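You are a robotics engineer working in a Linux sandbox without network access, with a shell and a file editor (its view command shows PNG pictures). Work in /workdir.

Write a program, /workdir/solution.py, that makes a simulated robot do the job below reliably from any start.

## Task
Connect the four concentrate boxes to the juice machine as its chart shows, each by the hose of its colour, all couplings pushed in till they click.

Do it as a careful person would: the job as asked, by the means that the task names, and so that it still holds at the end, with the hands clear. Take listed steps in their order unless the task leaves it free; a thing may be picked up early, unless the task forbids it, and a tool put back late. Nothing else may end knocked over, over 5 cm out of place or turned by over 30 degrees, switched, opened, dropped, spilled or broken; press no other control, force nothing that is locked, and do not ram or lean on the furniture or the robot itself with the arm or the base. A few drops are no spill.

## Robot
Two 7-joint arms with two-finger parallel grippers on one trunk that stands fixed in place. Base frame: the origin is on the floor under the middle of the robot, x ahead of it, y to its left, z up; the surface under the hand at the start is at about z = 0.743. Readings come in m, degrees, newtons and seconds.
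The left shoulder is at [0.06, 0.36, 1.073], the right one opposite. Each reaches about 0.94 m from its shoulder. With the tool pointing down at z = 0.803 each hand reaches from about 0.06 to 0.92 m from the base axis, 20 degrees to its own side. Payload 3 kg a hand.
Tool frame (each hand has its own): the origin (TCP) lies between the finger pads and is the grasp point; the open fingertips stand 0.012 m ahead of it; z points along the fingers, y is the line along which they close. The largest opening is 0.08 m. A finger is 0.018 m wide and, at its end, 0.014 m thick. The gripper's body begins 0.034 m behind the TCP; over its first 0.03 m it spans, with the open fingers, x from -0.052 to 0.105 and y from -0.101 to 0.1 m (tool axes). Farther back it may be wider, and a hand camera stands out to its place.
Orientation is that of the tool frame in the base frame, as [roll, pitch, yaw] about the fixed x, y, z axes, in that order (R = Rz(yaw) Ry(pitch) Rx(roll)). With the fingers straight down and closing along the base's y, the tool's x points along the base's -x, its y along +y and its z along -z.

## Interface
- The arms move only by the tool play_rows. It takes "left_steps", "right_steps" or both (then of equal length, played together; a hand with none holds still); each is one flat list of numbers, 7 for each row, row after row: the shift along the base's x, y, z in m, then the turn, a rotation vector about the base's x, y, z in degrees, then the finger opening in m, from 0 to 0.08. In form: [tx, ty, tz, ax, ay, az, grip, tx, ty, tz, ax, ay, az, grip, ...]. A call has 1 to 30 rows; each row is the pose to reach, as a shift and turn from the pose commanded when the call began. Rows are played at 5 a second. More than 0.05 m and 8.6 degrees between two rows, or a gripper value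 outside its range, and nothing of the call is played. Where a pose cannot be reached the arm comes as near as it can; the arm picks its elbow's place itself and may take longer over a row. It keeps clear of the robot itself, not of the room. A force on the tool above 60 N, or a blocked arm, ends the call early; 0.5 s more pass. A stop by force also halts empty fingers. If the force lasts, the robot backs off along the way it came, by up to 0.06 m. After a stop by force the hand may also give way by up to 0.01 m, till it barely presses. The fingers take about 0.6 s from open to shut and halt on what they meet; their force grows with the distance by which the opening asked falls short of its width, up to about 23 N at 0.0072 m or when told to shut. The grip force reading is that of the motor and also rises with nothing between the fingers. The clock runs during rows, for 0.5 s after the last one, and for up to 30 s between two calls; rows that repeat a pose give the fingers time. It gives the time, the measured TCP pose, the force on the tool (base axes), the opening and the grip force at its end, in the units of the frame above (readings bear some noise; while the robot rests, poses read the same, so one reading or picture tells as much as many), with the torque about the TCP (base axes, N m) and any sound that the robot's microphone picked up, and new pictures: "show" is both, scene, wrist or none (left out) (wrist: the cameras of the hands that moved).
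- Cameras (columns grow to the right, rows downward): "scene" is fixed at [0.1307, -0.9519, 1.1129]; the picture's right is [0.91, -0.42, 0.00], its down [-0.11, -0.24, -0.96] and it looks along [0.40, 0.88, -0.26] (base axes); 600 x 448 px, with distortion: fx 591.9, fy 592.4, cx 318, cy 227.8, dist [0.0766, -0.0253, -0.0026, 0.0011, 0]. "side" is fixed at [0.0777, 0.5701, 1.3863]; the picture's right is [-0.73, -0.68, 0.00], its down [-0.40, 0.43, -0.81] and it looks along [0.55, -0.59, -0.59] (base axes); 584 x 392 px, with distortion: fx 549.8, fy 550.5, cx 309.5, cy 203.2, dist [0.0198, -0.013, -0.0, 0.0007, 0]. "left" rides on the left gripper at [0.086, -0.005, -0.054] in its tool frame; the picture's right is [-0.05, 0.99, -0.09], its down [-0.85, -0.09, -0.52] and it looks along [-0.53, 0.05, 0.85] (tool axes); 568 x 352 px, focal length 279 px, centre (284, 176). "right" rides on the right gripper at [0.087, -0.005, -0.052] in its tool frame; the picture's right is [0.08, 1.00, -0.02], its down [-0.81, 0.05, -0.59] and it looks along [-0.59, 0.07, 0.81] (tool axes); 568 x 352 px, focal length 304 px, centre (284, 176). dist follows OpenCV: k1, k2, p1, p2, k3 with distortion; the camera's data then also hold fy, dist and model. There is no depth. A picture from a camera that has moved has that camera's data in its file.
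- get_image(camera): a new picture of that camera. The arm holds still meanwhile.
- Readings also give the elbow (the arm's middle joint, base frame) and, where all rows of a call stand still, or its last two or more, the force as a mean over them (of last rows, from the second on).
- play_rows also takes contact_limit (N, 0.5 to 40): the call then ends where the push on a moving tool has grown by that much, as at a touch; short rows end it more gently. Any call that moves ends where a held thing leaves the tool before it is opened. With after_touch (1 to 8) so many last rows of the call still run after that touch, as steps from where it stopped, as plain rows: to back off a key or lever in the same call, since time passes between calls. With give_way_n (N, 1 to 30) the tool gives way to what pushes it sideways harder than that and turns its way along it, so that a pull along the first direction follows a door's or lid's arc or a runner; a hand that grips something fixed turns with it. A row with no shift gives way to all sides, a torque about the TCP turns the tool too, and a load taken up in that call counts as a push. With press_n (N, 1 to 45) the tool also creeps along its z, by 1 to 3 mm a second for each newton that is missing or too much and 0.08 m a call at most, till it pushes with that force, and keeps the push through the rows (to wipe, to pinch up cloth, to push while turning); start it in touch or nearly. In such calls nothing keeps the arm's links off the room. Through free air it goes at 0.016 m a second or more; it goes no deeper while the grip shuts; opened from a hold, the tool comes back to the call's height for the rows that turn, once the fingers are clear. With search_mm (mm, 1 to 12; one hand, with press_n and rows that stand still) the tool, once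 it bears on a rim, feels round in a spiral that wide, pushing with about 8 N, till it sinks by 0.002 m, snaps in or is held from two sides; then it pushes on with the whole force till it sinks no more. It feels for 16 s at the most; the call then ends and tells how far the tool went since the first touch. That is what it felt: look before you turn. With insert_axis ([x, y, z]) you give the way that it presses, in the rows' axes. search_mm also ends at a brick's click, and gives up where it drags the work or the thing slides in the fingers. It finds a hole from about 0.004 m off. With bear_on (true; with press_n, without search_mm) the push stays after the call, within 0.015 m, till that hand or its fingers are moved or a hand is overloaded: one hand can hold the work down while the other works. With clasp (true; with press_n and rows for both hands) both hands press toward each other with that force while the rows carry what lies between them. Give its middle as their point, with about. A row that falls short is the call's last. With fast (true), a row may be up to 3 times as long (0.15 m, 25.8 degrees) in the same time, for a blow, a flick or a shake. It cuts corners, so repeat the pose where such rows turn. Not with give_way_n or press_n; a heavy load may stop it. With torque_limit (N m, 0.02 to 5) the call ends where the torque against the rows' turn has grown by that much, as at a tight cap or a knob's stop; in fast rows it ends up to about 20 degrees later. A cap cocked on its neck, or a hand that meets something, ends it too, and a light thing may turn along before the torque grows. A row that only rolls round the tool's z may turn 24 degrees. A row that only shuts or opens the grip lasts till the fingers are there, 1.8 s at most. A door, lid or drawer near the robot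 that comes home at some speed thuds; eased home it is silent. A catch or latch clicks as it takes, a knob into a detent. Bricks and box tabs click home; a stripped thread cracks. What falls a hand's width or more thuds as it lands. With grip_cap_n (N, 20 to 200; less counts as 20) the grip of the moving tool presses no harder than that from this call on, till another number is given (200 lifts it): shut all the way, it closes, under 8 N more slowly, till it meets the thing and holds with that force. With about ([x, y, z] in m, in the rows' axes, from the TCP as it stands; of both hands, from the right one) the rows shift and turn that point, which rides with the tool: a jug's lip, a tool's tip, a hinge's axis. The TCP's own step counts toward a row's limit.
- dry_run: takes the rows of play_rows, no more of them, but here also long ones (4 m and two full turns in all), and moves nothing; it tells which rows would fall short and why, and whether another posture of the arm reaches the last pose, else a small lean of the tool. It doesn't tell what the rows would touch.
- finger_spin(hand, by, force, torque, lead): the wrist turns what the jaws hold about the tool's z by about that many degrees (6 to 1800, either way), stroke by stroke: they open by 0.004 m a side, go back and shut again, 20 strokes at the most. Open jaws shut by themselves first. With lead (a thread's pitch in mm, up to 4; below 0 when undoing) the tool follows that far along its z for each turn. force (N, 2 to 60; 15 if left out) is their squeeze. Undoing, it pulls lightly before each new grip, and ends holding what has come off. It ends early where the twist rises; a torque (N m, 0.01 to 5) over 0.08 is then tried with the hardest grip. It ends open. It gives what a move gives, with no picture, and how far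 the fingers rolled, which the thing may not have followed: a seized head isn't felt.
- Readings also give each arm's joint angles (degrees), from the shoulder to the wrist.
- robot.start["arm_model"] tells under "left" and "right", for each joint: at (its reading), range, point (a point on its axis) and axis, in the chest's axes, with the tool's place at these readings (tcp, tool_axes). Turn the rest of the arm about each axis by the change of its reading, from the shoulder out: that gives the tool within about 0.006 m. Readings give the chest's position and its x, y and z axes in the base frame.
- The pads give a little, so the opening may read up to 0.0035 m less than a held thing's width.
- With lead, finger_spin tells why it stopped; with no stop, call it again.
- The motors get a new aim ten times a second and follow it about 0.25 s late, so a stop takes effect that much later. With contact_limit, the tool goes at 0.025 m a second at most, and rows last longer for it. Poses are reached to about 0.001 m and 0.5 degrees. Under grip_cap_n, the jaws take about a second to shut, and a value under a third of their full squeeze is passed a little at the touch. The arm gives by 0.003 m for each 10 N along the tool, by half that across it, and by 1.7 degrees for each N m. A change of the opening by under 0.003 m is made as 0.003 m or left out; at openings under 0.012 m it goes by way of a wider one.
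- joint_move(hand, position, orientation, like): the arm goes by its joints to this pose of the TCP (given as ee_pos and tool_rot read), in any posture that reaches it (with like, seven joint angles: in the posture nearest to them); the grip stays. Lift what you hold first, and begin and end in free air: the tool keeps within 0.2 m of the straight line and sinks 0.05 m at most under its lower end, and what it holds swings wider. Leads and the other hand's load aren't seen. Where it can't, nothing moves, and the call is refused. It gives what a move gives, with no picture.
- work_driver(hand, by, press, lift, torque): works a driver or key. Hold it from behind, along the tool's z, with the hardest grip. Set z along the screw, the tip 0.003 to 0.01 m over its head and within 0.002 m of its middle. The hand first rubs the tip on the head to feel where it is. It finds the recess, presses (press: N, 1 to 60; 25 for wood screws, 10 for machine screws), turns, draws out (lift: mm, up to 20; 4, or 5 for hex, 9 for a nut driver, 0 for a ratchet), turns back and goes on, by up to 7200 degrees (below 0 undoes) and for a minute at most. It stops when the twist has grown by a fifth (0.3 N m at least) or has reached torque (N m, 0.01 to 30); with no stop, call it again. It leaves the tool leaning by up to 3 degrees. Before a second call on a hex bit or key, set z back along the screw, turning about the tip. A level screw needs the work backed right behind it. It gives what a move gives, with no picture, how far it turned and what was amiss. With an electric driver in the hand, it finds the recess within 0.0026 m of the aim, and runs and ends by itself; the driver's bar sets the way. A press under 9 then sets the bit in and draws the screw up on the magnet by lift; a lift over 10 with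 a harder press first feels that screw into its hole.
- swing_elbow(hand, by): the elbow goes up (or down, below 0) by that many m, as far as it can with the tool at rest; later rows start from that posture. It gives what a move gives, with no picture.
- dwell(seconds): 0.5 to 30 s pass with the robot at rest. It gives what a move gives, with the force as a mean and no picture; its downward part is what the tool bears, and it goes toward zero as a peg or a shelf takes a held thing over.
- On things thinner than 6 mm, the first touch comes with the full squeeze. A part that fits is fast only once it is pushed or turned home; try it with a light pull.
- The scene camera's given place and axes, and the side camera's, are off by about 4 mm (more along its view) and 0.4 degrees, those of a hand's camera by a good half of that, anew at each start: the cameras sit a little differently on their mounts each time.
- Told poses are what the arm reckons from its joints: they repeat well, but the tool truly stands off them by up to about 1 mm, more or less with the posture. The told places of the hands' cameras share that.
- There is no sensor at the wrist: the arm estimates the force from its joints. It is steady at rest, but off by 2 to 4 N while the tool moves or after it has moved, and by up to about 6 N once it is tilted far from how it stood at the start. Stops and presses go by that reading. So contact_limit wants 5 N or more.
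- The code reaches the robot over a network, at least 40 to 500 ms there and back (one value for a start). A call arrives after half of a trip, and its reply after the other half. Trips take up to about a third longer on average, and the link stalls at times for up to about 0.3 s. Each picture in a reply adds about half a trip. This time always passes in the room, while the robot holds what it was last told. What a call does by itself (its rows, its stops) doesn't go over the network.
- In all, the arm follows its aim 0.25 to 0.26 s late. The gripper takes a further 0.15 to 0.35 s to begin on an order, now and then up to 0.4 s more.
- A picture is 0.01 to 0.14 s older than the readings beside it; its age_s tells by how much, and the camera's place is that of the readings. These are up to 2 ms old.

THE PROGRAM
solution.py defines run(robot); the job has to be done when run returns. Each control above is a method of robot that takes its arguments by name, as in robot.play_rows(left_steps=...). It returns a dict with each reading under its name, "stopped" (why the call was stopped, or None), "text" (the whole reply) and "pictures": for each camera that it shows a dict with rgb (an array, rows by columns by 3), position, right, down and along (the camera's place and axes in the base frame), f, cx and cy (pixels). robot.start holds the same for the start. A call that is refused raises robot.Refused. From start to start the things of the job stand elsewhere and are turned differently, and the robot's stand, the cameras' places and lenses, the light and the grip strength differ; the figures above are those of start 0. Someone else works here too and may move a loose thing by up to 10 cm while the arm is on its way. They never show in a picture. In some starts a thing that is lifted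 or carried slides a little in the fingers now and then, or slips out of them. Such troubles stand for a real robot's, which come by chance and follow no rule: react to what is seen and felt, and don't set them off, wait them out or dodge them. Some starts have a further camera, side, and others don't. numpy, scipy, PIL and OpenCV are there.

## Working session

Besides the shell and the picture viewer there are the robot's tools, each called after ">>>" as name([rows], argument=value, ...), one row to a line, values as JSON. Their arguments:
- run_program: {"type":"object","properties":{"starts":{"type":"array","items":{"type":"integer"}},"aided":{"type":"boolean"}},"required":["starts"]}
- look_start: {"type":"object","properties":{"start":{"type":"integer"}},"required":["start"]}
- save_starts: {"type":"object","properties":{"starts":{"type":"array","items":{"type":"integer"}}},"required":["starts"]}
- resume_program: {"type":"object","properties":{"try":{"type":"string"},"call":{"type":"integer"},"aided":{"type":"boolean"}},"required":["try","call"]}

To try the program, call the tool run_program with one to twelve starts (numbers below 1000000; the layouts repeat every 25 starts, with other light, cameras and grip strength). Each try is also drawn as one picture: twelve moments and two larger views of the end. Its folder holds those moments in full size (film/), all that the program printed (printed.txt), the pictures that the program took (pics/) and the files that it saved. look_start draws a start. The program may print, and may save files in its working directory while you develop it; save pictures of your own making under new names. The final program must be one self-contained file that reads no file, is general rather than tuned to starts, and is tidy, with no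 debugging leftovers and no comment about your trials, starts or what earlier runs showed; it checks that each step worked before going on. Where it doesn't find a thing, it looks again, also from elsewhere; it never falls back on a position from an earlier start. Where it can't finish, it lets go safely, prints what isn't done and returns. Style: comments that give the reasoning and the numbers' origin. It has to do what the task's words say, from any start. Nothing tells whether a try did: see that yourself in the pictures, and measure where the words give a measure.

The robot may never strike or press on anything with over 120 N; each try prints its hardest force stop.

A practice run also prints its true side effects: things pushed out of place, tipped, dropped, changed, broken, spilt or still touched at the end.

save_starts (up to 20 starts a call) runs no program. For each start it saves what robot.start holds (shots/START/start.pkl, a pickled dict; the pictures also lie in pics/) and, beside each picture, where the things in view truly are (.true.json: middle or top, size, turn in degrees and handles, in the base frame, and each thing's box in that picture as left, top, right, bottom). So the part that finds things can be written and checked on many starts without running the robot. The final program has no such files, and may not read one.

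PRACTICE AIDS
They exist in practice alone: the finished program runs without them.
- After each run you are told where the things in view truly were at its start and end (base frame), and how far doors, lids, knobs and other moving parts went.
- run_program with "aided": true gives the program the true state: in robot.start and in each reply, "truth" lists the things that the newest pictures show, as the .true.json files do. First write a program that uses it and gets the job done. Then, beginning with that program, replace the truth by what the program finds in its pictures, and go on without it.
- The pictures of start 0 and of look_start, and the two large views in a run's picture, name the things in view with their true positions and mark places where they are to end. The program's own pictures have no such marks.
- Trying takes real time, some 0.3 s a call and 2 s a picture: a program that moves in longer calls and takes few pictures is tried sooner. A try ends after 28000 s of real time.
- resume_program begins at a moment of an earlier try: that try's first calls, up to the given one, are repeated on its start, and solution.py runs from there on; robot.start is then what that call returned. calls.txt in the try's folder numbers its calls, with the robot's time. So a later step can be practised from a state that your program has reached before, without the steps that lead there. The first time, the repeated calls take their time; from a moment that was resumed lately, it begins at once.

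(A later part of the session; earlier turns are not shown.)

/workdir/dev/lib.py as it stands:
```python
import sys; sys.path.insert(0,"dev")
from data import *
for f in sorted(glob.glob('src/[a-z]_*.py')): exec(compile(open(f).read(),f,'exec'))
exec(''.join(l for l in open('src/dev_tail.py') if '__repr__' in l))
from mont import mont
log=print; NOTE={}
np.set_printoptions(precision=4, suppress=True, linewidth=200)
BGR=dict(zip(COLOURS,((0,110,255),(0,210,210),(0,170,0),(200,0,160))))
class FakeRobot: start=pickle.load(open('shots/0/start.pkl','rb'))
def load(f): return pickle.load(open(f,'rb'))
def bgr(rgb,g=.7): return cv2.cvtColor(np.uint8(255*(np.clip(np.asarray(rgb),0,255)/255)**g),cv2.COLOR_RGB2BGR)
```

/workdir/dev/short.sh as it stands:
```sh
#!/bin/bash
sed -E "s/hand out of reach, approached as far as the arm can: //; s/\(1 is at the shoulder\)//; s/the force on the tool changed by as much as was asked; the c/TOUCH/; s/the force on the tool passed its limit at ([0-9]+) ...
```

```bash
cd /workdir && cat src/f_grip.py
```

```text
# ------------------------------------------------------------------------------ planning grips

# The pads have to cover half of the hexagon, or it pivots between them. Leaning as far as the table
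# lets the camera, the gripper's lug then stays 4 mm short of a box when the coupling is home.
PLUG_TILT, PLUG_GRIP = 30, np.array([-0.012, 0, 0.0065])
PLUG_HEIGHT = HEX_WIDTH / 2 + PLUG_GRIP[2]
# So much higher, the fingertips ride on a hose beside the hexagon and still reach below its edges.
OVER_HOSE = 0.005
OPENING = HEX_WIDTH + 0.016  # enough for the cameras' error; any wider takes neighbours along
DRAWN_OUT = 0.46  # how far from a port its hose reaches with one easy bend


@dataclass
class Grip:
    hand: str
    pose: Pose
    opening: float  # 0 for a rake with the shut fingertips
    set_down: Pose = None  # only for a grip that moves an end to where it can be taken for plugging
    lift: float = 0.0
    part: int = None  # of the hose that is lifted, counted in 4 cm from the hexagon; -1 is the nipple
    give: tuple = (0, 0, 0)  # the shift on the way up that keeps a plugged hose from coming taut


def plug_pose(hole, depth, y=0.0, z=0.0):
    """The tool pose that holds a coupling's nipple so deep in a hole."""
    return Pose(hole.world(PLUG_GRIP + [depth - NIPPLE_LENGTH - HEX_LENGTH / 2, y, z]), hole.heading, PLUG_TILT)


def tightness(bench, hand, at, heading, tilt):
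    """From 0 to 1 as poses come within 3 cm of an obstacle or of the arm's limits; inf beyond."""
    margin = np.minimum(hand_room(at, heading, tilt, bench.obstacles()) - 0.006,
                        bench.arms.access(hand, at, heading, tilt) + bench.daring())
    return np.where(margin > 0, ramp(margin, 0.03, 0), np.inf)


def clutter(bench, colour, at, heading, half_length, half_width):
    """How many cm of hose of other colours lie in a rectangle round each place."""
    patch = grid(steps(-half_length, half_length, 0.003), steps(-half_width, half_width, 0.003), 0).reshape(-1, 3)
    points = at[:, None] * [1, 1, 0] + turned(patch, heading[:, None]) + HOSE_WIDTH * UP
    paint = ramp(paint_at(bench.views, set(COLOURS) - {colour}, points), 0.15, 0.6)
    return 100 * paint.sum(1) * 0.003 ** 2 / HOSE_WIDTH


def meets_coupling(bench, end, at, heading, tilt, opening):
    """Whether the fingers would land on another coupling, or the camera of a leaning hand, which
    rides 0.1 m behind them and 1 cm up."""
    parts = ((-HEX_LENGTH / 2, HEX_LENGTH / 2, HEX_WIDTH / 2), (0, HEX_LENGTH / 2 + NIPPLE_LENGTH, 0.004))
    others = [rectangle(coupling.origin, coupling.heading, *part)
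              for other, coupling in bench.loose.items() if other != end for part in parts] + [CABINET]
    fingers = gap(rectangle(at, heading, -0.01, 0.014, opening / 2 + 0.014), others)
    camera = gap(rectangle(at, heading, -0.115, -0.085, 0.018), others)
    return (fingers < 0) | (camera < 0) & (tilt == PLUG_TILT)


def plug_trouble(bench, end, hand, place, heading, spare, bare=0.031):
    """How awkward it is to plug couplings that lie so, with some room to spare and no other hose
    as far to either side as bare; above 1 it won't do."""
    arms, hole, side = bench.arms, bench.hole(end), bench.side(end)
    at = place + turned(PLUG_GRIP, heading) + PLUG_GRIP[2] * UP
    # Turning the coupling the other way round to its hole would put a loop into the hose.
    no_loop = np.abs(side * arms.unwound(hand, at, heading) - 90) < 180
    reached = arms.reserve(hand, hole.world([-0.02, 0, 0]), hole.heading, PLUG_TILT) > -bench.daring()
    trouble = (0.5 + 50 * spare) * tightness(bench, hand, at, heading, PLUG_TILT) + 2 * (overhang(at) > 0)
    trouble += clutter(bench, end.colour, place, heading, 0.024 + spare, bare + spare)
    trouble += meets_coupling(bench, end, at, heading, PLUG_TILT, OPENING)
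    return np.where(no_loop & reached, trouble, np.inf)


def plug_grip(bench, end):
    """The grip that takes an end straight to its hole, or None. It may be a little askew, since the
    closing fingers turn the coupling into line, or pass over a hose that lies beside it. One that
    was tried in vain isn't tried again."""
    def is_new(pose):
        return all(np.linalg.norm(old.pose.at - pose.at) > 0.008 or abs(wrap(old.pose.heading - pose.heading)) > 14
                   for old in bench.tried[end])

    hole = bench.hole(end)
    coupling = bench.loose.get(end, hole)
    midway = (coupling.origin + hole.origin) / 2
    hands = sorted(HANDS, key=lambda hand: np.linalg.norm(bench.arms.shoulder(hand) - midway))
    if end not in bench.loose:
        pose = plug_pose(hole, 0.006)
        return Grip(hands[0], pose, OPENING) if end in bench.half_in and is_new(pose) else None
    for raised, skew, hand in itertools.product((0, OVER_HOSE), (0, -10, 10, -20, 20), hands):
        pose = Pose(coupling.world(PLUG_GRIP + raised * UP), coupling.heading + skew, PLUG_TILT)
        place = Frame(pose.at, pose.heading).world([-PLUG_GRIP])
        trouble = plug_trouble(bench, end, hand, place, np.array([pose.heading]), abs(skew) / 5000,
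                               0.003 if raised else 0.031)
        if is_new(pose) and trouble < 1:
            return Grip(hand, pose, OPENING + abs(skew) / 2500)
    return None


def fingertip_drop(tilt):
    """How far the fingertips reach below the TCP."""
    return 0.012 * np.cos(np.radians(tilt)) + 0.009 * np.sin(np.radians(tilt))


def holds(bench, end, hose):
    """Ways to take hold of an end, as (cost, index of the hose's point, skew, grip): by the hexagon,
    the nipple or the hose, also askew and with the fingers less far apart."""
    index = np.array([0, 0, *range(4, min(len(hose) - 2, 35), 2)])
    seen = np.where(index, paint_at(bench.views, [end.colour], hose[None, index])[0] > 0.1, end in bench.loose)
    seen &= overhang(hose[index]) < 0.01
    along = heading_of(hose[np.maximum(index - 1, 0)] - hose[index + 1])
    places, part = hose[index] * [1, 1, 0], index // 4
    places[1], part[1] = places[0] + (HEX_LENGTH / 2 + 0.011) * direction(along[0]), -1
    lift = 0.08 + np.minimum(index, 16) / 400  # a hose that drags low sweeps the others along
    if end.other in bench.plugged and overhang(hose[0]):  # up to 22 cm hang down and have to clear the edge
        lift = np.maximum(lift, index / 100 * (index < 25))
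    styles = ((0, OPENING), (0, 0.025), (-20, 0.042), (20, 0.042), (-40, 0.052), (40, 0.052))
    for hand, tilt, flip, (skew, opening) in itertools.product(HANDS, (5, PLUG_TILT), (0, 180), styles):
        heading, at = along + flip + skew, places + (fingertip_drop(tilt) + 0.0005) * UP
        beside = clutter(bench, end.colour, at, heading, 0.015, opening / 2 + 0.014)
        cost = tightness(bench, hand, at, heading, tilt) + (skew / 36) ** 2 + tilt / 100 + index / 8
        cost += np.minimum(beside, 3) * np.where(part, 1.5, 0.4) + 0.4 * (opening < OPENING)
        cost += 5 * meets_coupling(bench, end, at, heading, tilt, opening) + (part < 0) * (1.5 + abs(skew))
        # Another hose between the fingers would come along, unless they shut on the thicker hexagon.
        cost += 4 * ramp(clutter(bench, end.colour, at, heading, 0.009, opening / 2), 0.3, 1.2) * (part != 0)
        # That is also tall enough to be gripped over the top of a hose that lies beside it.
        at[0, 2] += HOSE_WIDTH * (beside[0] > 0.3)
        for i in np.flatnonzero(seen & np.isfinite(cost)):
            yield cost[i], index[i], skew, Grip(hand, Pose(at[i], heading[i], tilt), opening, None, lift[i], part[i])


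def foresee(hose, index, lift, shift, twist):
    """For shifts of a held point of a hose: how the hose turns there, how far it is drawn along, and
    where its end comes to lie and head. The hose swings about a point 0.3 m further on. An end that
    is lifted clear rides along with the hand and keeps 70 % of a further twist; a longer one follows
    as a trailer does, on a tractrix."""
    held, anchor, tail = hose[index], hose[min(index + 30, len(hose) - 1)], hose[0] - hose[index]
    turn = wrap(heading_of(held + shift - anchor) - heading_of(held - anchor))
    drawn = np.linalg.norm(held + shift - anchor, axis=1) - np.linalg.norm(held - anchor)
    aside = np.radians(wrap(heading_of(tail) - heading_of(-shift)))
    fading = np.exp(-100 * np.linalg.norm(shift, axis=1) / max(index, 1))
    trailing = np.degrees(2 * np.arctan(np.tan(aside / 2) * fading) - aside)
    end_turn = turn + 0.7 * twist + ramp(index / 100 - lift, 0, 0.1) * (trailing - turn)
    return turn + twist, drawn, held + shift + turned(tail, end_turn), heading_of(hose[0] - hose[1]) + end_turn


def overdrawn(bench, end, index, at):
    """By how much a point of a hose would be too far from the hole in which its other end is plugged."""
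    excess = np.linalg.norm(at - bench.hole(end.other).origin, axis=-1) + index / 100 - HOSE_LENGTH
    return np.maximum(excess, 0) * (end.other in bench.plugged)


def resting_place(bench, end, hose, index, skew, grip):
    """The best pose in which to let go of a hold, and its cost."""
    twists = [0] if index else steps(-60, 60, 30)
    moves = grid(steps(-0.21, 0.21, 0.015), steps(-0.22, 0.22, 0.02), twists).reshape(-1, 3)
    shift, twist = moves * [1, 1, 0], moves[:, 2]
    turn, drawn, place, facing = foresee(hose, index, grip.lift, shift, twist)
    at, heading = grip.pose.at + shift, grip.pose.heading - skew + turn
    cost = tightness(bench, grip.hand, at, heading, grip.pose.tilt)
    cost += np.linalg.norm(shift, axis=1) / 0.2 + (twist / 40) ** 2
    # Nothing may fall: a long end is hard to foresee, and the other end may have to be drawn up.
    tied = end.other in bench.plugged
    cost += overhang(place, (0.045 if tied else 0.07) + index / 600) / 0.012 + index * np.maximum(-shift[:, 0], 0)
    if not tied and end.other not in bench.loose and overhang(hose[-1]):
        cost += np.maximum(HOSE_LENGTH - len(hose) / 100 - drawn, 0) / 0.02
    if bench.is_waiting(end):
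        cost += np.maximum(DRAWN_OUT - np.linalg.norm(place - bench.hole(end.other).origin, axis=1), 0) / 0.02
    # A hose is too stiff to be shoved, now or later on the way back to its hole: it would spring
    # back, make a loop or push its other end over the edge.
    side = bench.side(end)
    beyond = side * place[:, 1] - max(side * hose[0, 1], side * bench.hole(end).origin[1] + 0.1)
    cost += np.maximum(drawn / 0.1, -drawn / 0.025) + np.maximum(beyond, 0) / 0.08
    # Nor is an end to be doubled back past its plugged fellow, or laid beside the row of boxes.
    cost += tied * np.maximum(side * (bench.hole(end.other).origin[1] - place[:, 1]), 0) / 0.04
    cost += np.maximum(np.maximum(place[:, 0], at[:, 0]) + 0.08, 0) / 0.02
    for old in bench.tried[end]:  # an end that is back where it was is held there by other hoses
        if old.set_down and np.linalg.norm(old.pose.at - grip.pose.at) < 0.08:
            cost += ramp(np.linalg.norm(old.set_down.at - old.pose.at - shift, axis=1), 0.09, 0.03)
    start = bench.arms.unwound(grip.hand, grip.pose.at, grip.pose.heading)
    possible = np.abs(bench.arms.unwound(grip.hand, at, heading) - start) < 150
    possible &= (np.linalg.norm(place - hose[0], axis=1) > 0.025) & (overhang(at, 0.03) == 0)
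    possible &= overdrawn(bench, end, index, at + grip.lift * UP) == 0
    possible &= cost < cost[possible].min(initial=np.inf) + 7
    if not possible.any():
        return np.inf, None
    trouble = [plug_trouble(bench, end, hand, place[possible], facing[possible], 0.015) for hand in HANDS]
    cost = cost[possible] + 2 * np.minimum(np.min(trouble, 0), 8)
    return cost.min(), Pose(at[possible][cost.argmin()], heading[possible][cost.argmin()], grip.pose.tilt)


def rakes(bench, end, hose):
    """Ways to draw an end forward with the shut fingertips, as (cost, grip). Edge on, the hand gets
    behind a hose that lies too near the boxes for it to close across it."""
    distances = steps(0, 0.16, 0.01)
    places = hose[0] - np.outer(distances, direction(0))
    distance = distances[np.argmax(gap(rectangle(places, 0, 0, 0, 0), bench.obstacles()) > 0.13)]
    index = np.arange(min(len(hose) - 1, 16) if distance > 0.02 else 0)
    along, behind = heading_of(hose[index] - hose[index + 1]), np.where(index < 4, 0.024, 0.015)[:, None]
    for hand, heading, tilt in itertools.product(HANDS, (0, -15, 15, -30, 30), (12, 25)) if len(index) else ():
        at = hose[index] * [1, 1, 0] + behind * direction(heading) + (fingertip_drop(tilt) + 0.0012) * UP
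        headings = np.full(len(index), heading)
        cost = 2.8 + tightness(bench, hand, at, headings, tilt) + index / 5 + tilt / 50 + abs(heading) / 60
        cost += np.minimum(clutter(bench, end.colour, at, headings, 0.012, 0.018), 3)
        cost += 5 * meets_coupling(bench, end, at, headings, tilt, 0) + (wrap(along - heading - 90, 180) / 30) ** 2
        for i in np.flatnonzero(np.isfinite(cost) & (np.abs(wrap(along, 180)) > 35)):
            pose = Pose(at[i], heading, tilt)
            yield cost[i], Grip(hand, pose, 0, pose.shifted(-(distance + 0.01) * direction(0)))


def freeing_grip(bench, end):
    """A grip that moves an end to where it can be taken for plugging, or None. Holds like those
    tried before count as worse."""
    def doubted(options):
        def doubt(grip):
            return sum(2 * (np.linalg.norm(old.pose.at - grip.pose.at) < 0.025) + 0.7 * (old.part == grip.part)
                       for old in bench.tried[end])

        return sorted(((cost + doubt(grip), *rest, grip) for cost, *rest, grip in options),
                      key=lambda option: option[0])

    hose, kinds = bench.hose(end), set()
    (least, best), *_ = doubted(rakes(bench, end, hose)) or [(np.inf, None)]
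    if best: log('  rake %.2f' % least, best)  #dev
    for cost, index, skew, grip in doubted(holds(bench, end, hose)):
        forward = direction(grip.pose.heading) @ (hose[index] - hose[index + 1]) > 0
        kind = (grip.part, grip.hand, forward)
        if kind not in kinds and cost + 0.5 < least:  # hardly any move costs less than that
            kinds.add(kind)
            more, grip.set_down = resting_place(bench, end, hose, index, skew, grip)
            if cost + more < least:
                log('  hold %.2f + %.2f at %d skew %d of %d' % (cost, more, index, skew, len(hose)))  #dev
                risen = grip.pose.upright(grip.pose.at[2] + grip.lift).at
                homeward = direction(heading_of(bench.hole(end.other).world([-0.1, 0, 0]) - risen))
                best, least, grip.give = grip, cost + more, min(overdrawn(bench, end, index, risen), 0.1) * homeward
    return best
```

```bash
cd /workdir && cat src/a_head.py src/c_move.py
```

```text
"""Connect four concentrate boxes to the juice machine, each by the hose of its colour."""
import contextlib
import itertools
from dataclasses import dataclass

import cv2
import numpy as np
from scipy import ndimage
from scipy.spatial.transform import Rotation

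UP = np.array([0.0, 0.0, 1.0])
HANDS = {"left": 1, "right": -1}  # the sign of y on each hand's side
COLOURS = ("orange", "yellow", "green", "purple")  # by rising hue

# Sizes of the parts in m, by triangulation from the hand cameras and by touch.
BOX_DEPTH, BOX_WIDTH, BOX_HEIGHT = 0.16, 0.105, 0.188
HOLE_HEIGHT = 0.05  # of ports and box sockets alike
HEX_LENGTH, HEX_WIDTH, NIPPLE_LENGTH = 0.030, 0.018, 0.016
HOSE_LENGTH, HOSE_WIDTH = 0.52, 0.007

# Once the machine is found, everything is reckoned in its frame: the origin lies on the table
# under the middle of the port block's face, x leads into the machine and y to the left.
PORT_Y = (0.087, 0.029, -0.029, -0.087)  # ports 1 to 4
ROW_Z = (0.325, 0.271, 0.217, 0.163)  # chart rows 1 to 4
CHART_X = 0.046
RAIL_X, RAIL_END_Y = 0.159, 0.46  # the fixed rail behind the boxes
FOOT_X, FOOT_END_Y = 0.138, 0.178  # the machine's bolted feet stand out in front of it
EDGE_X, EDGE_Y = -0.336, 0.6  # the table's front and side edges
# Outlines on the table are rectangles: x, y, heading, half length, half width.
CABINET = np.array([0.246, 0, 0, 0.2, 0.154])
PORT_BLOCK = np.array([0.023, 0, 0, 0.023, 0.124])


# ---------------------------------------------------------------------------------- geometry

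def direction(heading):
    """The level unit vector at a heading in degrees, or at each of many."""
    angle = np.radians(heading)
    return np.stack([np.cos(angle), np.sin(angle), np.zeros_like(angle)], -1)


def heading_of(vector):
    return np.degrees(np.arctan2(vector[..., 1], vector[..., 0]))


def wrap(angle, period=360):
    return (angle + period / 2) % period - period / 2


def steps(low, high, step):
    """From low to high, both included."""
    return np.arange(low, high + step / 2, step)


def ramp(value, low, high):
    return np.clip((value - low) / (high - low), 0, 1)


@dataclass
class Frame:
    """An upright frame: a place and a heading in degrees."""
    origin: np.ndarray
    heading: float = 0.0

    @property
    def axes(self):
        return np.array([direction(self.heading), direction(self.heading + 90), UP])

    def world(self, points):
        return self.origin + np.asarray(points) @ self.axes

    def local(self, points):
        return (np.asarray(points) - self.origin) @ self.axes.T


def grid(x, y, z):
    """All points with these coordinates; two ranges and one number make a plane."""
    return np.squeeze(np.stack(np.meshgrid(x, y, z, indexing="ij"), -1))


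def overhang(places, margin=0.0):
    """How far places lie beyond the table's edges, or a margin inside them."""
    beyond = np.maximum(EDGE_X - places[..., 0], np.abs(places[..., 1]) - EDGE_Y)
    return np.maximum(0, beyond + margin)


def rectangle(place, heading, back, front, half_width):
    """The outline that reaches from back to front of a place along a heading; also for arrays."""
    middle = place[..., :2] + direction(heading)[..., :2] * (front + back) / 2
    parts = (middle[..., 0], middle[..., 1], heading, (front - back) / 2, half_width)
    return np.stack(np.broadcast_arrays(*parts), -1)


def box_outline(place, heading):
    return rectangle(place, heading, -BOX_DEPTH / 2, BOX_DEPTH / 2, BOX_WIDTH / 2)


def gap(outlines, obstacles):
    """The gap from each outline to the nearest obstacle, along the best separating axis; below 0
    where they overlap."""
    def beyond_sides(one, other):
        x, y, heading, length, width = np.moveaxis(one, -1, 0)
        dx, dy = other[..., 0] - x, other[..., 1] - y
        own, turn = np.radians(heading), np.radians(other[..., 2] - heading)
        cos, sin = np.abs(np.cos(turn)), np.abs(np.sin(turn))
        return np.maximum(
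            np.abs(dx * np.cos(own) + dy * np.sin(own)) - length - other[..., 3] * cos - other[..., 4] * sin,
            np.abs(dy * np.cos(own) - dx * np.sin(own)) - width - other[..., 3] * sin - other[..., 4] * cos)

    return np.min([np.maximum(beyond_sides(outlines, obstacle), beyond_sides(obstacle, outlines))
                   for obstacle in obstacles], 0)


# ------------------------------------------------------------------------------------ moving

FINGERS_DOWN = Rotation.from_euler("y", 180, degrees=True)
GIVE, SIDE_GIVE = 0.00034, 0.00015  # how far a leaning hand yields to a level push, and aside; m per N
HAND_LENGTH, WRIST_OFFSET = 0.207, 0.088  # from the TCP up the tool's axis, and from there to the wrist
LONGEST_STRETCH = 0.703  # from shoulder to wrist; at 0.72 the elbow is straight
OVER_BOXES, TRAVEL_HEIGHT = 0.16, 0.25  # from where the gripper's body, and the whole hand, clears them


@dataclass
class Pose:
    """A tool pose. The fingers point down and lean by tilt toward the heading, by roll to its
    left; they close across the heading, and the camera trails behind."""
    at: np.ndarray
    heading: float
    tilt: float = 0.0
    roll: float = 0.0

    @property
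    def rotation(self):
        angles = [self.heading, -self.tilt, self.roll]
        return Rotation.from_euler("ZYX", angles, degrees=True) * FINGERS_DOWN

    def shifted(self, by):
        return Pose(self.at + by, self.heading, self.tilt, self.roll)

    def at_height(self, z):
        return self.shifted((z - self.at[2]) * UP)

    def in_front_of(self, x):
        return self.shifted(min(0, x - self.at[0]) * direction(0))

    def upright(self, z):
        """With the fingers straight down and the hand over the same ground. The arm travels and
        turns like this: a leaning hand takes the wrist through its straight pose, where it flips."""
        return Pose(self.at - self.tilt / 1000 * direction(self.heading), self.heading).at_height(z)

    def way_to(self, goal, step):
        """Poses up to the goal, at most step m and 8 degrees apart (a row may turn 8.6)."""
        start, end = (np.array([*pose.at, pose.heading, pose.tilt, pose.roll]) for pose in (self, goal))
        change = end - start
        turn = np.hypot(abs(change[3]) + abs(change[5]), change[4])
        count = int(max(np.linalg.norm(change[:3]) / step, turn / 8)) + 1
        return [Pose(row[:3], *row[3:]) for row in np.linspace(start, end, count + 1)[1:]]


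def camera_pose(place, heading, tilt):
    """The tool pose that puts the hand's camera at a place."""
    pose = Pose(np.asarray(place), heading, tilt)
    return pose.shifted(-pose.rotation.apply([0.086, -0.005, -0.053]))


def camera_outline(at, heading, tilt):
    return rectangle(at, heading, -0.12 - tilt / 1000, -0.03, 0.048)


def hand_room(at, heading, tilt, obstacles):
    """How far a low hand stays off some obstacles. Its outline from above was found by touch: the
    wide body, a lug in front of it and the camera behind; higher up, the wrist leans out further."""
    parts = (rectangle(at, heading, -0.035 - tilt / 900, 0.03 - tilt / 1100, 0.102),
             rectangle(at, heading, 0, 0.053 - tilt / 1000, 0.025),
             camera_outline(at, heading, tilt))
    wrist = rectangle(at, heading + 180 * (tilt >= 0), abs(tilt) / 600, 0.07 + abs(tilt) / 220, 0.07)
    return np.min([gap(part, obstacles) for part in parts] + [gap(wrist, [CABINET])], 0)


class Arms:
    """The robot, moved by poses in a frame, with its latest readings."""

    def __init__(self, robot):
        self.robot, self.last = robot, robot.start
        self.model = robot.start["arm_model"]
        self.frame = Frame(np.zeros(3))
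        self.opening = dict.fromkeys(HANDS, 0.08)
        self.heard = {"snap": 0, "pop": 0}  # couplings that went home, and that came off

    def pose(self, hand):
        rotation = Rotation.from_euler("xyz", self.last[f"{hand}_tool_rot"], degrees=True)
        heading, pitch, roll = (rotation * FINGERS_DOWN.inv()).as_euler("ZYX", degrees=True)
        at = self.frame.local(self.last[f"{hand}_ee_pos"])
        return Pose(at, self.unwound(hand, at, heading - self.frame.heading), -pitch, roll)

    def gap(self, hand):
        return self.last[f"{hand}_finger_gap"]

    def force(self, hand):
        return self.frame.axes @ self.last[f"{hand}_force"]

    def shoulder(self, hand):
        return self.frame.local(np.add(self.last["chest position"], self.model[hand]["point"][0]))

    def easy_heading(self, hand, at):
        """The heading at which the wrist's last joint is in mid range: with the fingers down, that
        joint reads the heading less the bearing from the shoulder, mirrored on the right."""
        return HANDS[hand] * np.mean(self.model[hand]["range"][-1]) + heading_of(at - self.shoulder(hand))

    def unwound(self, hand, at, heading):
        """The same heading, as the number that the wrist gets to without passing its limit."""
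        easy = self.easy_heading(hand, at)
        return easy + wrap(heading - easy)

    def reserve(self, hand, at, heading, tilt):
        """How far inside the arm's reach poses lie, in m; a degree of the wrist counts as 1 mm.
        The lengths and angles are those of the arm's model, with the elbow up."""
        lean = np.radians(tilt)
        flange = at - HAND_LENGTH * (np.sin(lean) * direction(heading) - np.cos(lean) * UP)
        twist = np.abs(wrap(heading - self.easy_heading(hand, flange)))
        span = flange - self.shoulder(hand)
        outward = np.arctan(np.tan(lean) * np.cos(np.radians(heading - heading_of(span))))
        ahead = np.hypot(span[..., 0], span[..., 1]) - WRIST_OFFSET * np.cos(outward)
        down = WRIST_OFFSET * np.sin(outward) - span[..., 2]
        stretch = np.hypot(ahead, down)  # to the wrist, by an upper arm of 0.327 and a forearm of 0.393
        slope = np.arctan2(down, ahead) + np.arccos(np.minimum(1, (stretch + 0.0475 / stretch) / 0.786))
        bend = np.degrees(slope + outward) + 12 - 90  # backward, from the forearm's axis
        return np.min([LONGEST_STRETCH - stretch, stretch - 0.22, (152 - twist) / 1000, (28 - bend) / 1000], 0)

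    def access(self, hand, at, heading, tilt):
        """The reserve at poses and, for low ones, at the upright poses that the hand comes down from."""
        over = (at - tilt / 1000 * direction(heading)) * [1, 1, 0] + TRAVEL_HEIGHT * UP
        above = np.where(at[..., 2] < OVER_BOXES, self.reserve(hand, over, heading, 0), np.inf)
        return np.minimum(self.reserve(hand, at, heading, tilt), above)

    def within_reach(self, hand, at):
        """A place for an upright hand to pass through, drawn toward the shoulder if it is too far."""
        span = at + HAND_LENGTH * UP - self.shoulder(hand)
        excess = np.hypot(span[0], span[1]) - WRIST_OFFSET - np.sqrt(LONGEST_STRETCH ** 2 - span[2] ** 2)
        return at - max(excess, 0) * direction(heading_of(span))

    def play(self, paths, step=0.045, hold=0, **options):
        """Take each hand through its poses, then rest for hold rows. False if one fell short."""
        rows = {}
        for hand, path in paths.items():
            rows[hand] = [self.pose(hand)]
            for goal in path:
                at = goal.at if goal.tilt else self.within_reach(hand, goal.at)
                goal = Pose(at, self.unwound(hand, at, goal.heading), goal.tilt, goal.roll)
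                rows[hand] += rows[hand][-1].way_to(goal, step)
        count = max(map(len, rows.values())) + hold
        # 20 rows a call keep its whole turn under the 180 degrees that a rotation vector can tell.
        for first in range(1, count, 20):
            call = {}
            for hand, poses in rows.items():
                poses = poses + poses[-1:] * (count - len(poses))
                start = poses[first - 1]
                call[f"{hand}_steps"] = [
                    float(number) for pose in poses[first:first + 20] for number in (
                        *(pose.at - start.at) @ self.frame.axes,
                        *(pose.rotation * start.rotation.inv()).as_rotvec(degrees=True) @ self.frame.axes,
                        self.opening[hand])]
            self.last = self.robot.play_rows(**call, **options)
            trace_call(self, paths, options, first + 20 >= count)  #dev
            for sound, line in itertools.product(self.heard, self.last["text"].splitlines()):
                self.heard[sound] += "heard" in line and sound in line
            if self.last["stopped"] or "out of reach" in self.last["text"]:
                for hand in paths:
                    self.bend_elbow(hand)
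                return False
        return True

    def move(self, hand, *path, **options):
        return self.play({hand: path}, **options)

    def feel(self, hand, *path):
        """Move slowly, as is due among things, and stop at a touch or a taut hose."""
        return self.move(hand, *path, step=0.02, contact_limit=11)

    def grip(self, hand, opening):
        self.opening[hand] = opening
        self.move(hand, hold=1)

    def change_posture(self, hand, pose, like):
        """Go to a pose by the joints, if the arm can."""
        rotation = Pose(pose.at, pose.heading + self.frame.heading, pose.tilt).rotation
        with contextlib.suppress(self.robot.Refused):
            self.last = self.robot.joint_move(
                hand=hand, position=self.frame.world(pose.at).tolist(),
                orientation=rotation.as_euler("xyz", degrees=True).tolist(), like=[float(angle) for angle in like])
        trace_call(self, {hand: [pose]}, {})  #dev

    def untwist(self, hand, pose):
        """Rows let the upper arm and forearm drift about their own axes, in the end to their limits.
        In free air, take up a pose with a posture like the one at the start."""
        twists = np.take(self.last[f"{hand}_joint angles"], [2, 4])
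        miss = self.pose(hand).at - pose.at
        if (np.abs(twists).max() > 25 or np.linalg.norm(miss) > 0.01) and max(miss[0], -miss[2]) < 0.12:
            log('  untwist', hand, twists)  #dev
            self.change_posture(hand, pose, self.model[hand]["at"])

    def bend_elbow(self, hand):
        """At the end of its reach an elbow can snap past straight, where it reads 27 degrees. No rows
        bring it back; a move by the joints to the mirrored posture, a little nearer, does."""
        joints, pose = self.last[f"{hand}_joint angles"], self.pose(hand)
        if joints[3] < 27:
            log('NOTE bend', joints)  #dev
            nearer = 0.02 * direction(heading_of(self.shoulder(hand) - pose.at))
            self.change_posture(hand, pose.shifted(nearer), np.add(joints, [0, -25, 0, 50, 0, -25, 0]))

    def settle_wrist(self, hand):
        """A leaning hand's wrist is nearly straight. If the forearm is rolled far as well, it locks and
        the hand strays from its rows. The roll is least where the elbow stands highest."""
        if abs(self.last[f"{hand}_joint angles"][4]) > 35:
            with contextlib.suppress(self.robot.Refused):
                self.last = self.robot.swing_elbow(hand=hand, by=0.03)
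            log('NOTE elbow'); trace_call(self, {hand: []}, {})  #dev

    def picture(self, hand):
        reply = self.robot.get_image(camera=hand)
        trace_picture(self, hand, reply)  #dev
        return reply["pictures"][hand]
```

```bash
cd /workdir && dev/sum.sh 073 | sed -E 's/ real [0-9:]*//g; s/( -)+ / /g' | cut -c1-420; S=.0031 python dev/top.py 073_start2085 7 14 4
```

```text
== runs/073_start2006  untwist 6 reach 1
Po Pp Po Py Pg Py | c83 pm Rfree | c100 ob Lrake | c116 ob Lfree | c133 gm R + | c159 om Lrake TAKE! | c176 om Rfree | c196 om Lrake | c212 pb Rfree TAKE! | c229 pm R + | c254 om R raised5 + | c280 yb Rfree | c296 ym R + | c320 ob L + | c347 gb Rfree | c365 gb L + | c391 yb Rfree | c408 yb R elbow reach419! OVER427! regrip | c450 pb R +
== runs/073_start2012  untwist 3 reach 0
Pg Py Po Pp | c49 pm Rfree | c67 pm Rfree | c84 yb Rfree | c100 gb Rfree | c117 ob Lfree | c135 om L + | c158 pm L raised5 + | c180 ob L + | c204 yb Rfree | c221 pb R raised5 + | c245 ym L raised5 NONE! | c268 gm L raised6 regrip NONE! | c321 gm L raised5 NONE! | c353 gm L raised5 + unseen {green/machine, purple/box} unseen {green/machine} | c382 ym R + | c405 gb Lfree | c423 gb R + | c449 yb R elbow +
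== runs/073_start2015  untwist 4 reach 0
Po Pp Pg Py Pp | c60 yb Rfree | c77 ob Lrake | c93 ob Lfree | c111 ym Rfree | c128 pm R raised6 + | c153 pb Rfree | c170 pb R + | c197 om L raised5 + | c223 ym R + | c248 gm R raised5 + | c272 ob L + | c300 gb L + | c329 yb R +
== runs/073_start2040  untwist 4 reach 0
Po Py Pg Pp | c50 yb Rfree | c67 ob Lrake | c83 ob Lfree | c100 ym Rfree | c118 pm R + | c140 ym R + | c163 om L raised4 + | c185 gm R raised4 + | c206 ob L + | c230 gb L + | c255 yb R + | c279 pb Rfree | c295 pb R +
== runs/073_start2042  untwist 4 reach 0
Pg Pp Py | c42 ob Lrake | c58 om Rrake | c74 om R raised5 + | c97 ob Lfree | c114 pm Lfree | c133 pm R + | c156 yb Rfree | c173 gb Lfree TAKE! | c190 gm R + | c214 gb Rfree | c231 gb L raised5 + | c256 ym R + | c279 ob L + | c305 yb R + | c333 pb R +
== runs/073_start2044  untwist 1 reach 1
Po Py Pg Pp Pg Po | c73 om Rrake | c89 om Rrake | c105 gm Rfree | c121 gm R + | c146 pm L raised4 + | c172 om L raised5 + | c198 yb Rfree | c216 ym Lfree | c233 gb Lfree | c251 ym R + | c276 ob L + | c303 gb Lfree | c320 gb L + | c347 yb R elbow reach358! + | c375 pb R raised4 +
== runs/073_start2050  untwist 4 reach 0
Po Py Pg Pp | c59 gm Rrake | c75 gm Rrake | c92 pm R raised5 + | c118 pb R + | c146 ob Lfree | c164 gm R + | c190 om L raised5 + | c215 ym R raised5 + | c242 ob L + | c270 gb L + | c298 yb R +
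== runs/073_start2058  untwist 3 reach 0
Po Py Pg Py Pp | c66 ob Lfree | c83 pm R raised5 + | c107 om R + | c130 yb Rfree | c148 gb Lfree | c165 gm R + | c189 gb L elbow + | c217 ym R + | c239 ob L + | c266 yb R + | c290 pb R raised7 +
== runs/073_start2068  untwist 7 reach 0
Pg Pp Po Pp Py | c59 ob Lrake | c75 om Rfree | c92 gb Lfree | c110 gm R + | c135 om Rrake | c151 om R raised5 + | c176 gb R + | c205 pm R TAKE! | c222 pm R TAKE! | c239 pm R raised6 + | c265 yb Rfree | c282 ym R + | c306 yb R + | c332 pb R + | c360 ob Rfree TAKE! | c378 ob Rfree | c398 ob Rrake TAKE! | c415 ob Rrake TAKE! | c433 ob Rfree | c451 ob L raised5 NONE! Pg | c486 ob L OVER503! +
== runs/073_start2074  untwist 3 reach 1
Po Py Po Py Pg Pp | c76 pm R + | c102 ob Lrake | c118 gm R + | c143 ob Lfree | c160 om L raised4 + | c186 yb Rfree | c203 ym R + | c228 ob L + | c256 gb Lfree | c276 gb Lfree | c295 gb Lfree | c314 gb Rfree hooked | c336 gb R elbow reach348! + | c366 yb R + | c393 pb Rfree hooked | c413 pb R +
== runs/073_start2081  untwist 7 reach 3
Po Pp reach16! bend [-12.8, 66.3, -8.2, 26.4, 15.7, 85.9, -82.3] reach18! OVER22! Po Pp Po Pp Pg Py Pg Py Pg Py Po Pg Pg Pg Pg Pg Pg | c206 pm Lrake | c222 ob Lfree | c239 gm R + | c264 om L TAKE! slip272! | c279 om R TAKE! | c296 om Lrake | c313 pm Rfree | c330 pm Lrake | c346 pm Rfree | c363 pm L raised5 + | c386 ob Lfree | c403 pb R raised8 NONE! | c429 om L TAKE! | c447 yb Rfree | c464 ym R raised2 + | c488 pb R 
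== runs/073_start2085  untwist 6 reach 1
Po Pp Pg Py Pp Py Py OVER62! Py Pp hooked hooked hooked Pp Py Py Pp Pp Pp Pp Pp | c173 ob Rfree | c191 ob Lfree | c207 om R TAKE! | c224 om R + | c248 ob L elbow + | c279 pb Rfree | c296 pm L raised6 + | c322 yb Rfree | c340 gb Lfree | c357 yb Rfree | c375 ym R + | c401 gb Lfree | c418 gb Lfree | c435 gm Lfree | c455 yb Rfree TAKE! | c472 yb Lfree slip485! | c489 yb Lfree | c506 yb R elbow reach517! + | c536 pb R rai
```

View /workdir/view/a.png

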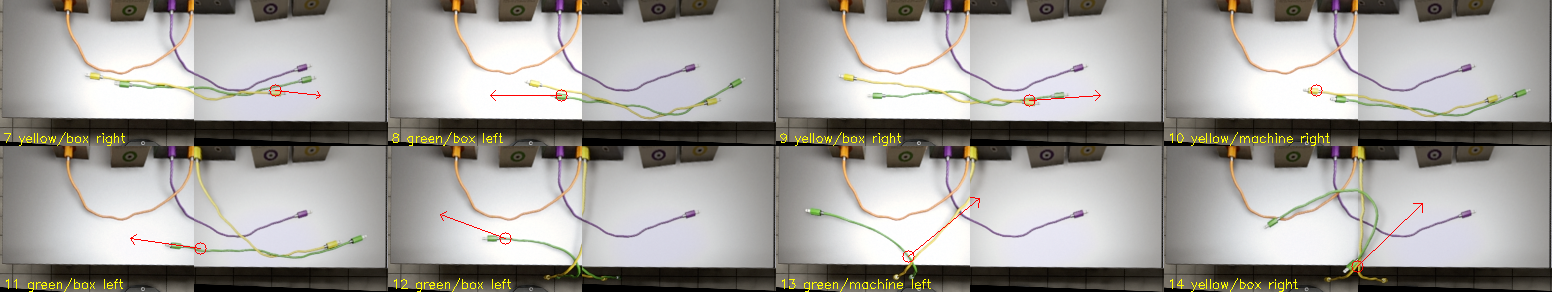

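```bash
cd /workdir && S=.0021 python dev/top.py 073_start2085 11 19 3
```

```text
(no output)
```

View /workdir/view/a.png

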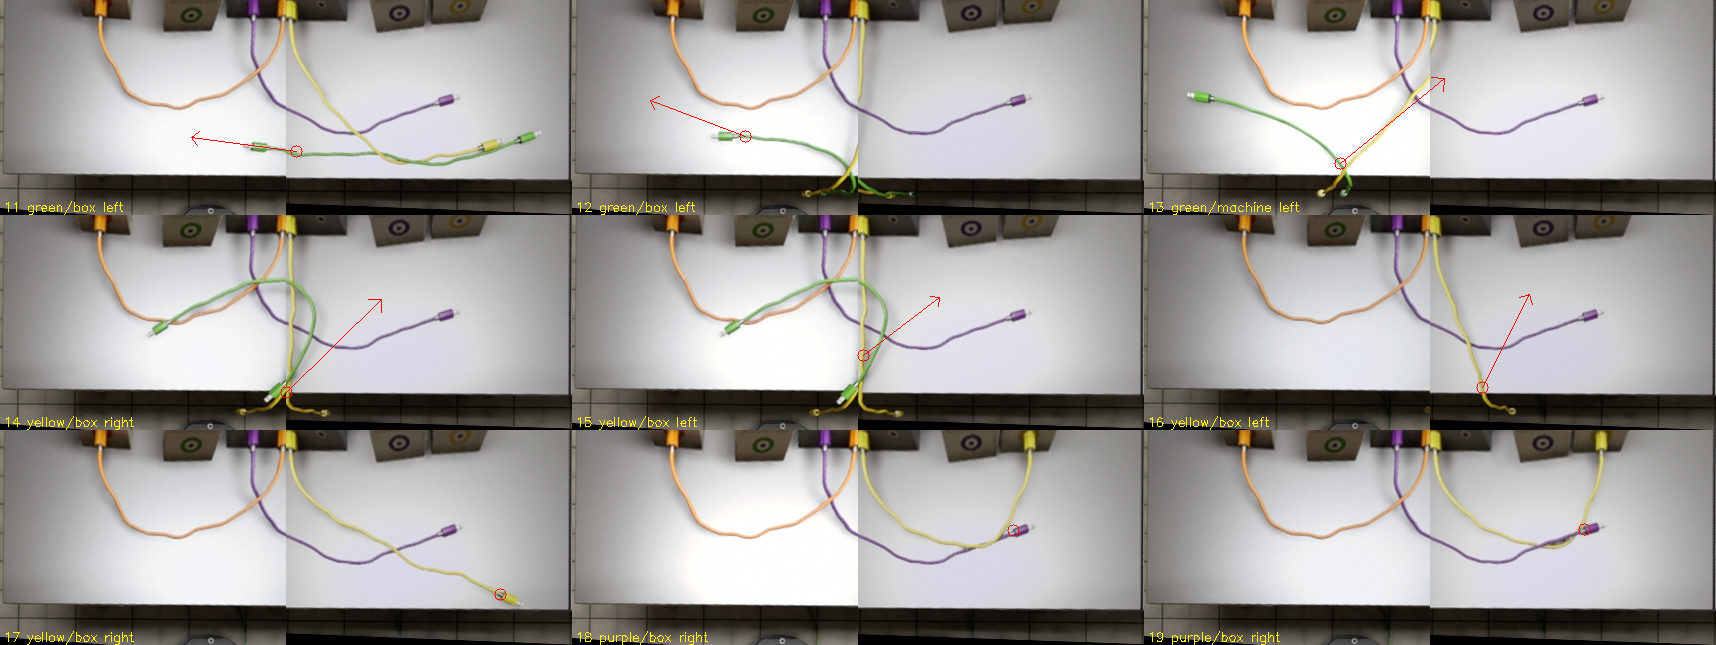

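```bash
cd /workdir && cat dev/seg.sh; dev/seg.sh 073_start2081 519 560 210
```

```text
#!/bin/bash
# log lines of a try from one call to another
awk -v a=$2 -v b=$3 '{ if (match($1,/^c[0-9]+$/)) c=substr($1,2)+0; if (c>=a && c<=b) print }' runs/$1/log.txt | sed -E 's/ real [0-9:]+ picture//; s/ t[0-9]+\.[0-9] / /; s/([ [-])0\./\1./g' | dev/short.sh ${4:-200}
 c519 r [-.2268 -.3908 .0412] -90 30 0 F [.0,-1.0,.8] g .0338 J -49 -19 19 119 {cl11} 
 c520 r [-.2268 -.3913 .015 ] -90 30 -0 F [-.8,-.5,1.5] g .034 J -48 2 15 105 {cl7} 
 c521 r [-.2269 -.3913 .015 ] -90 30 -0 F [-.6,-.7,.7] g .017 J -48 2 15 105 
 c522 r [-.0899 -.4605 .0927] -4 7 -0 F [-.5,.3,-.3] g .017 J -21 23 24 -22 {cl11} 
 c523 r [-.0568 -.4627 .0714] -4 30 -0 F [.9,.4,-2.2] g .017 J 18 41 -12 -47 {cl11} 
NOTE elbow
 c524 r [-.0566 -.4622 .0712] -4 30 -0 F [.8,.3,-3.2] g .017 J 18 41 -12 -47 ['right row 1']
 c525 r [-.0554 -.4622 .0571] -4 30 -0 F [.4,-.6,-.5] g .017 J 19 40 -14 -47 {cl11} 
 c526 r [-.0391 -.4632 .0561] -4 30 -0 F [-.1,.3,-1.1] g .017 J 15 40 -11 -46 {cl7} TOUCH 
 c527 r [-.0284 -.4628 .057 ] -4 28 0 F [.3,-1.0,-4.0] g .017 J 8 41 -6 -44 {pr18,se6} SANK; the comm ['went: [.0071,.0,.0007]']
 depth [.0121 .0015 .0005] False slack .0000
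 c528 r [-.0236 -.4662 .0594] -4 31 -0 F [3.3,-22.8,26.3] g .0362 J 14 40 -11 -45 MISS .004 ['heard: snap']
 depth [ .0171 -.0015 .0029] True slack .0000
plug yellow/box CLICK
 c529 r [-.0251 -.468 .0626] -6 34 -2 F [-4.1,3.0,-7.9] g .0 J 15 40 -16 -44 the held thing left the tool; the commanded pose is now the 
 c530 r [-.0269 -.4666 .0595] -7 34 -1 F [-5.1,2.2,-7.2] g .034 J 16 40 -17 -44 
 c531 r [-.0402 -.4702 .0736] -6 33 -1 F [-3.5,-.9,-9.6] g .034 J 17 39 -16 -44 {cl11} TOUCH 
 c532 r [-.0399 -.4696 .0741] -6 33 -1 F [-3.1,1.2,-9.4] g .034 J 17 39 -15 -44 
 c533 r [-.0466 -.4697 .0734] -6 24 -1 F [-1.2,-1.1,-10.5] g .034 J -4 44 1 -41 {cl11} TOUCH 
 c534 r [-.0461 -.4692 .0751] -6 23 -0 F [-.1,-.4,-9.4] g .034 J -7 43 3 -40 {cl7} TOUCH 
NOTE hooked
 c535 r [-.0482 -.4699 .0784] -6 22 -0 F [.2,-1.5,-9.0] g .034 J -10 41 6 -37 {cl9} TOUCH 
NOTE hooked
 c536 r [-.0493 -.4706 .0878] -6 19 0 F [-.8,-.7,-8.9] g .034 J -15 38 11 -34 {cl11} TOUCH 
NOTE hooked
 c537 r [-.052 -.4716 .094 ] -6 15 0 F [-2.0,-1.1,-7.7] g .034 J -20 33 18 -29 {cl11} TOUCH 
NOTE hooked
 c538 r [-.0667 -.4716 .0779] -6 14 1 F [-.6,-1.9,-11.6] g .034 J -18 35 17 -31 {cl11} TOUCH 
 c539 r [-.0928 -.4721 .1062] -6 1 -1 F [4.5,-5.7,-11.5] g .0338 J -29 20 35 -18 {cl11} TOUCH 
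 c540 r [-.0926 -.469 .1509] -6 -0 -0 F [7.3,-1.8,-16.1] g .034 J -31 16 41 -16 {cl11} TOUCH 
NOTE hooked
 c541 r [-.0771 -.4701 .0783] -6 -0 1 F [.7,-1.3,1.7] g .034 J -25 23 36 -20 MISS .004 {cl11} 
 c542 r [-.1147 -.4698 .1301] -6 0 0 F [1.9,-1.3,-1.6] g .034 J -29 17 36 -18 {cl11} 
 c543 r [-.1148 -.4699 .1299] -25 -0 -0 F [.6,-.1,-.1] g .0799 J -33 20 37 0 {cl11} 
 c544 r [-.1149 -.4708 .1297] -5 -0 -0 F [1.1,-.8,-.3] g .0799 J -30 17 37 -18 {cl11} 
 c545 r [-.2308 -.47 .4002] -6 -0 -0 F [1.7,-1.5,-.4] g .0799 J -31 -13 72 2 {cl11} 
 c546 r [-.2506 -.4701 .4002] -6 -0 -0 F [2.0,-1.7,-.5] g .0799 J -30 -14 73 3 {cl11} 
 c547 l [-.2812 .2746 .4364] 0 -7 0 F [-1.3,.3,.8] g .0799 J 6 3 85 9 
 c547 r [-.2815 -.2646 .4368] 0 -7 0 F [.9,-.1,-.3] g .0799 J -13 -3 85 18 
 c548 p095_left
 c549 p096_right
 filled .00 .00 .94* .58* .90* .00 1.00* .96*
couplings green ['0.87 -.100 .014 90','0.55 -.082 -.216 -90','0.48 -.026 -.074 45']
couplings orange ['0.84 -.248 -.140 -135','0.82 -.092 .388 90','0.54 -.162 -.002 60']
NEXT orange/machine left (-.240 -.132 .0155 h-135 t30)
 c550 l [-.2187 -.1104 .2505] -136 -0 -0 F [-1.2,1.4,.7] g .0799 J 21 -10 59 -83 
 c550 r [-.3206 -.5484 .456 ] -0 -0 0 F [.4,-1.0,.5] g .0799 J -35 -21 86 -7 
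 c551 p097_left
closer orange/machine ['0.93 -.254 -.142 -129']
GRIP left (-.246 -.133 .0155 h-129 t30)
 c552 l [-.2273 -.1092 .2496] -129 0 0 F [.9,.0,-.2] g .034 J 21 -9 57 -76 
 c552 r [-.3213 -.5476 .4558] -0 0 0 F [.1,-1.9,-.9] g .0799 J -35 -21 85 -7 
 c553 l [-.2463 -.1326 .0407] -129 30 -0 F [-.9,-.2,.9] g .034 J 35 5 33 -97 {cl11} 
 c554 l [-.2461 -.1332 .0165] -129 30 -0 F [-2.7,2.9,4.4] g .034 J 34 5 31 -97 {cl7} 
 c555 l [-.2461 -.1329 .0164] -129 30 0 F [-3.4,2.0,3.0] g .017 J 34 5 30 -98 
 c556 l [-.1394 -.0098 .099 ] -38 0 -0 F [1.2,-.6,.9] g .017 J -2 2 40 -4 {cl11} 
 c557 l [-.0596 .0311 .071 ] 0 30 -0 F [-1.0,2.0,.7] g .017 J -26 -1 3 40 {cl11} 
 c558 l [-.058 .0313 .058 ] -0 30 0 F [1.0,1.7,.5] g .017 J -26 0 2 40 {cl11} 
 c559 l [-.0357 .031 .0563] -0 30 -0 F [5.2,.0,-1.3] g .017 J -24 0 4 38 {cl7} TOUCH 
 c560 l [-.034 .0313 .0566] 0 30 -1 F [-5.4,1.3,1.1] g .017 J -22 0 4 37 {pr18,se6} ['went: [.0016,.0002,.0001]']
 depth [.009 .0002 .0001] False slack .0000
```

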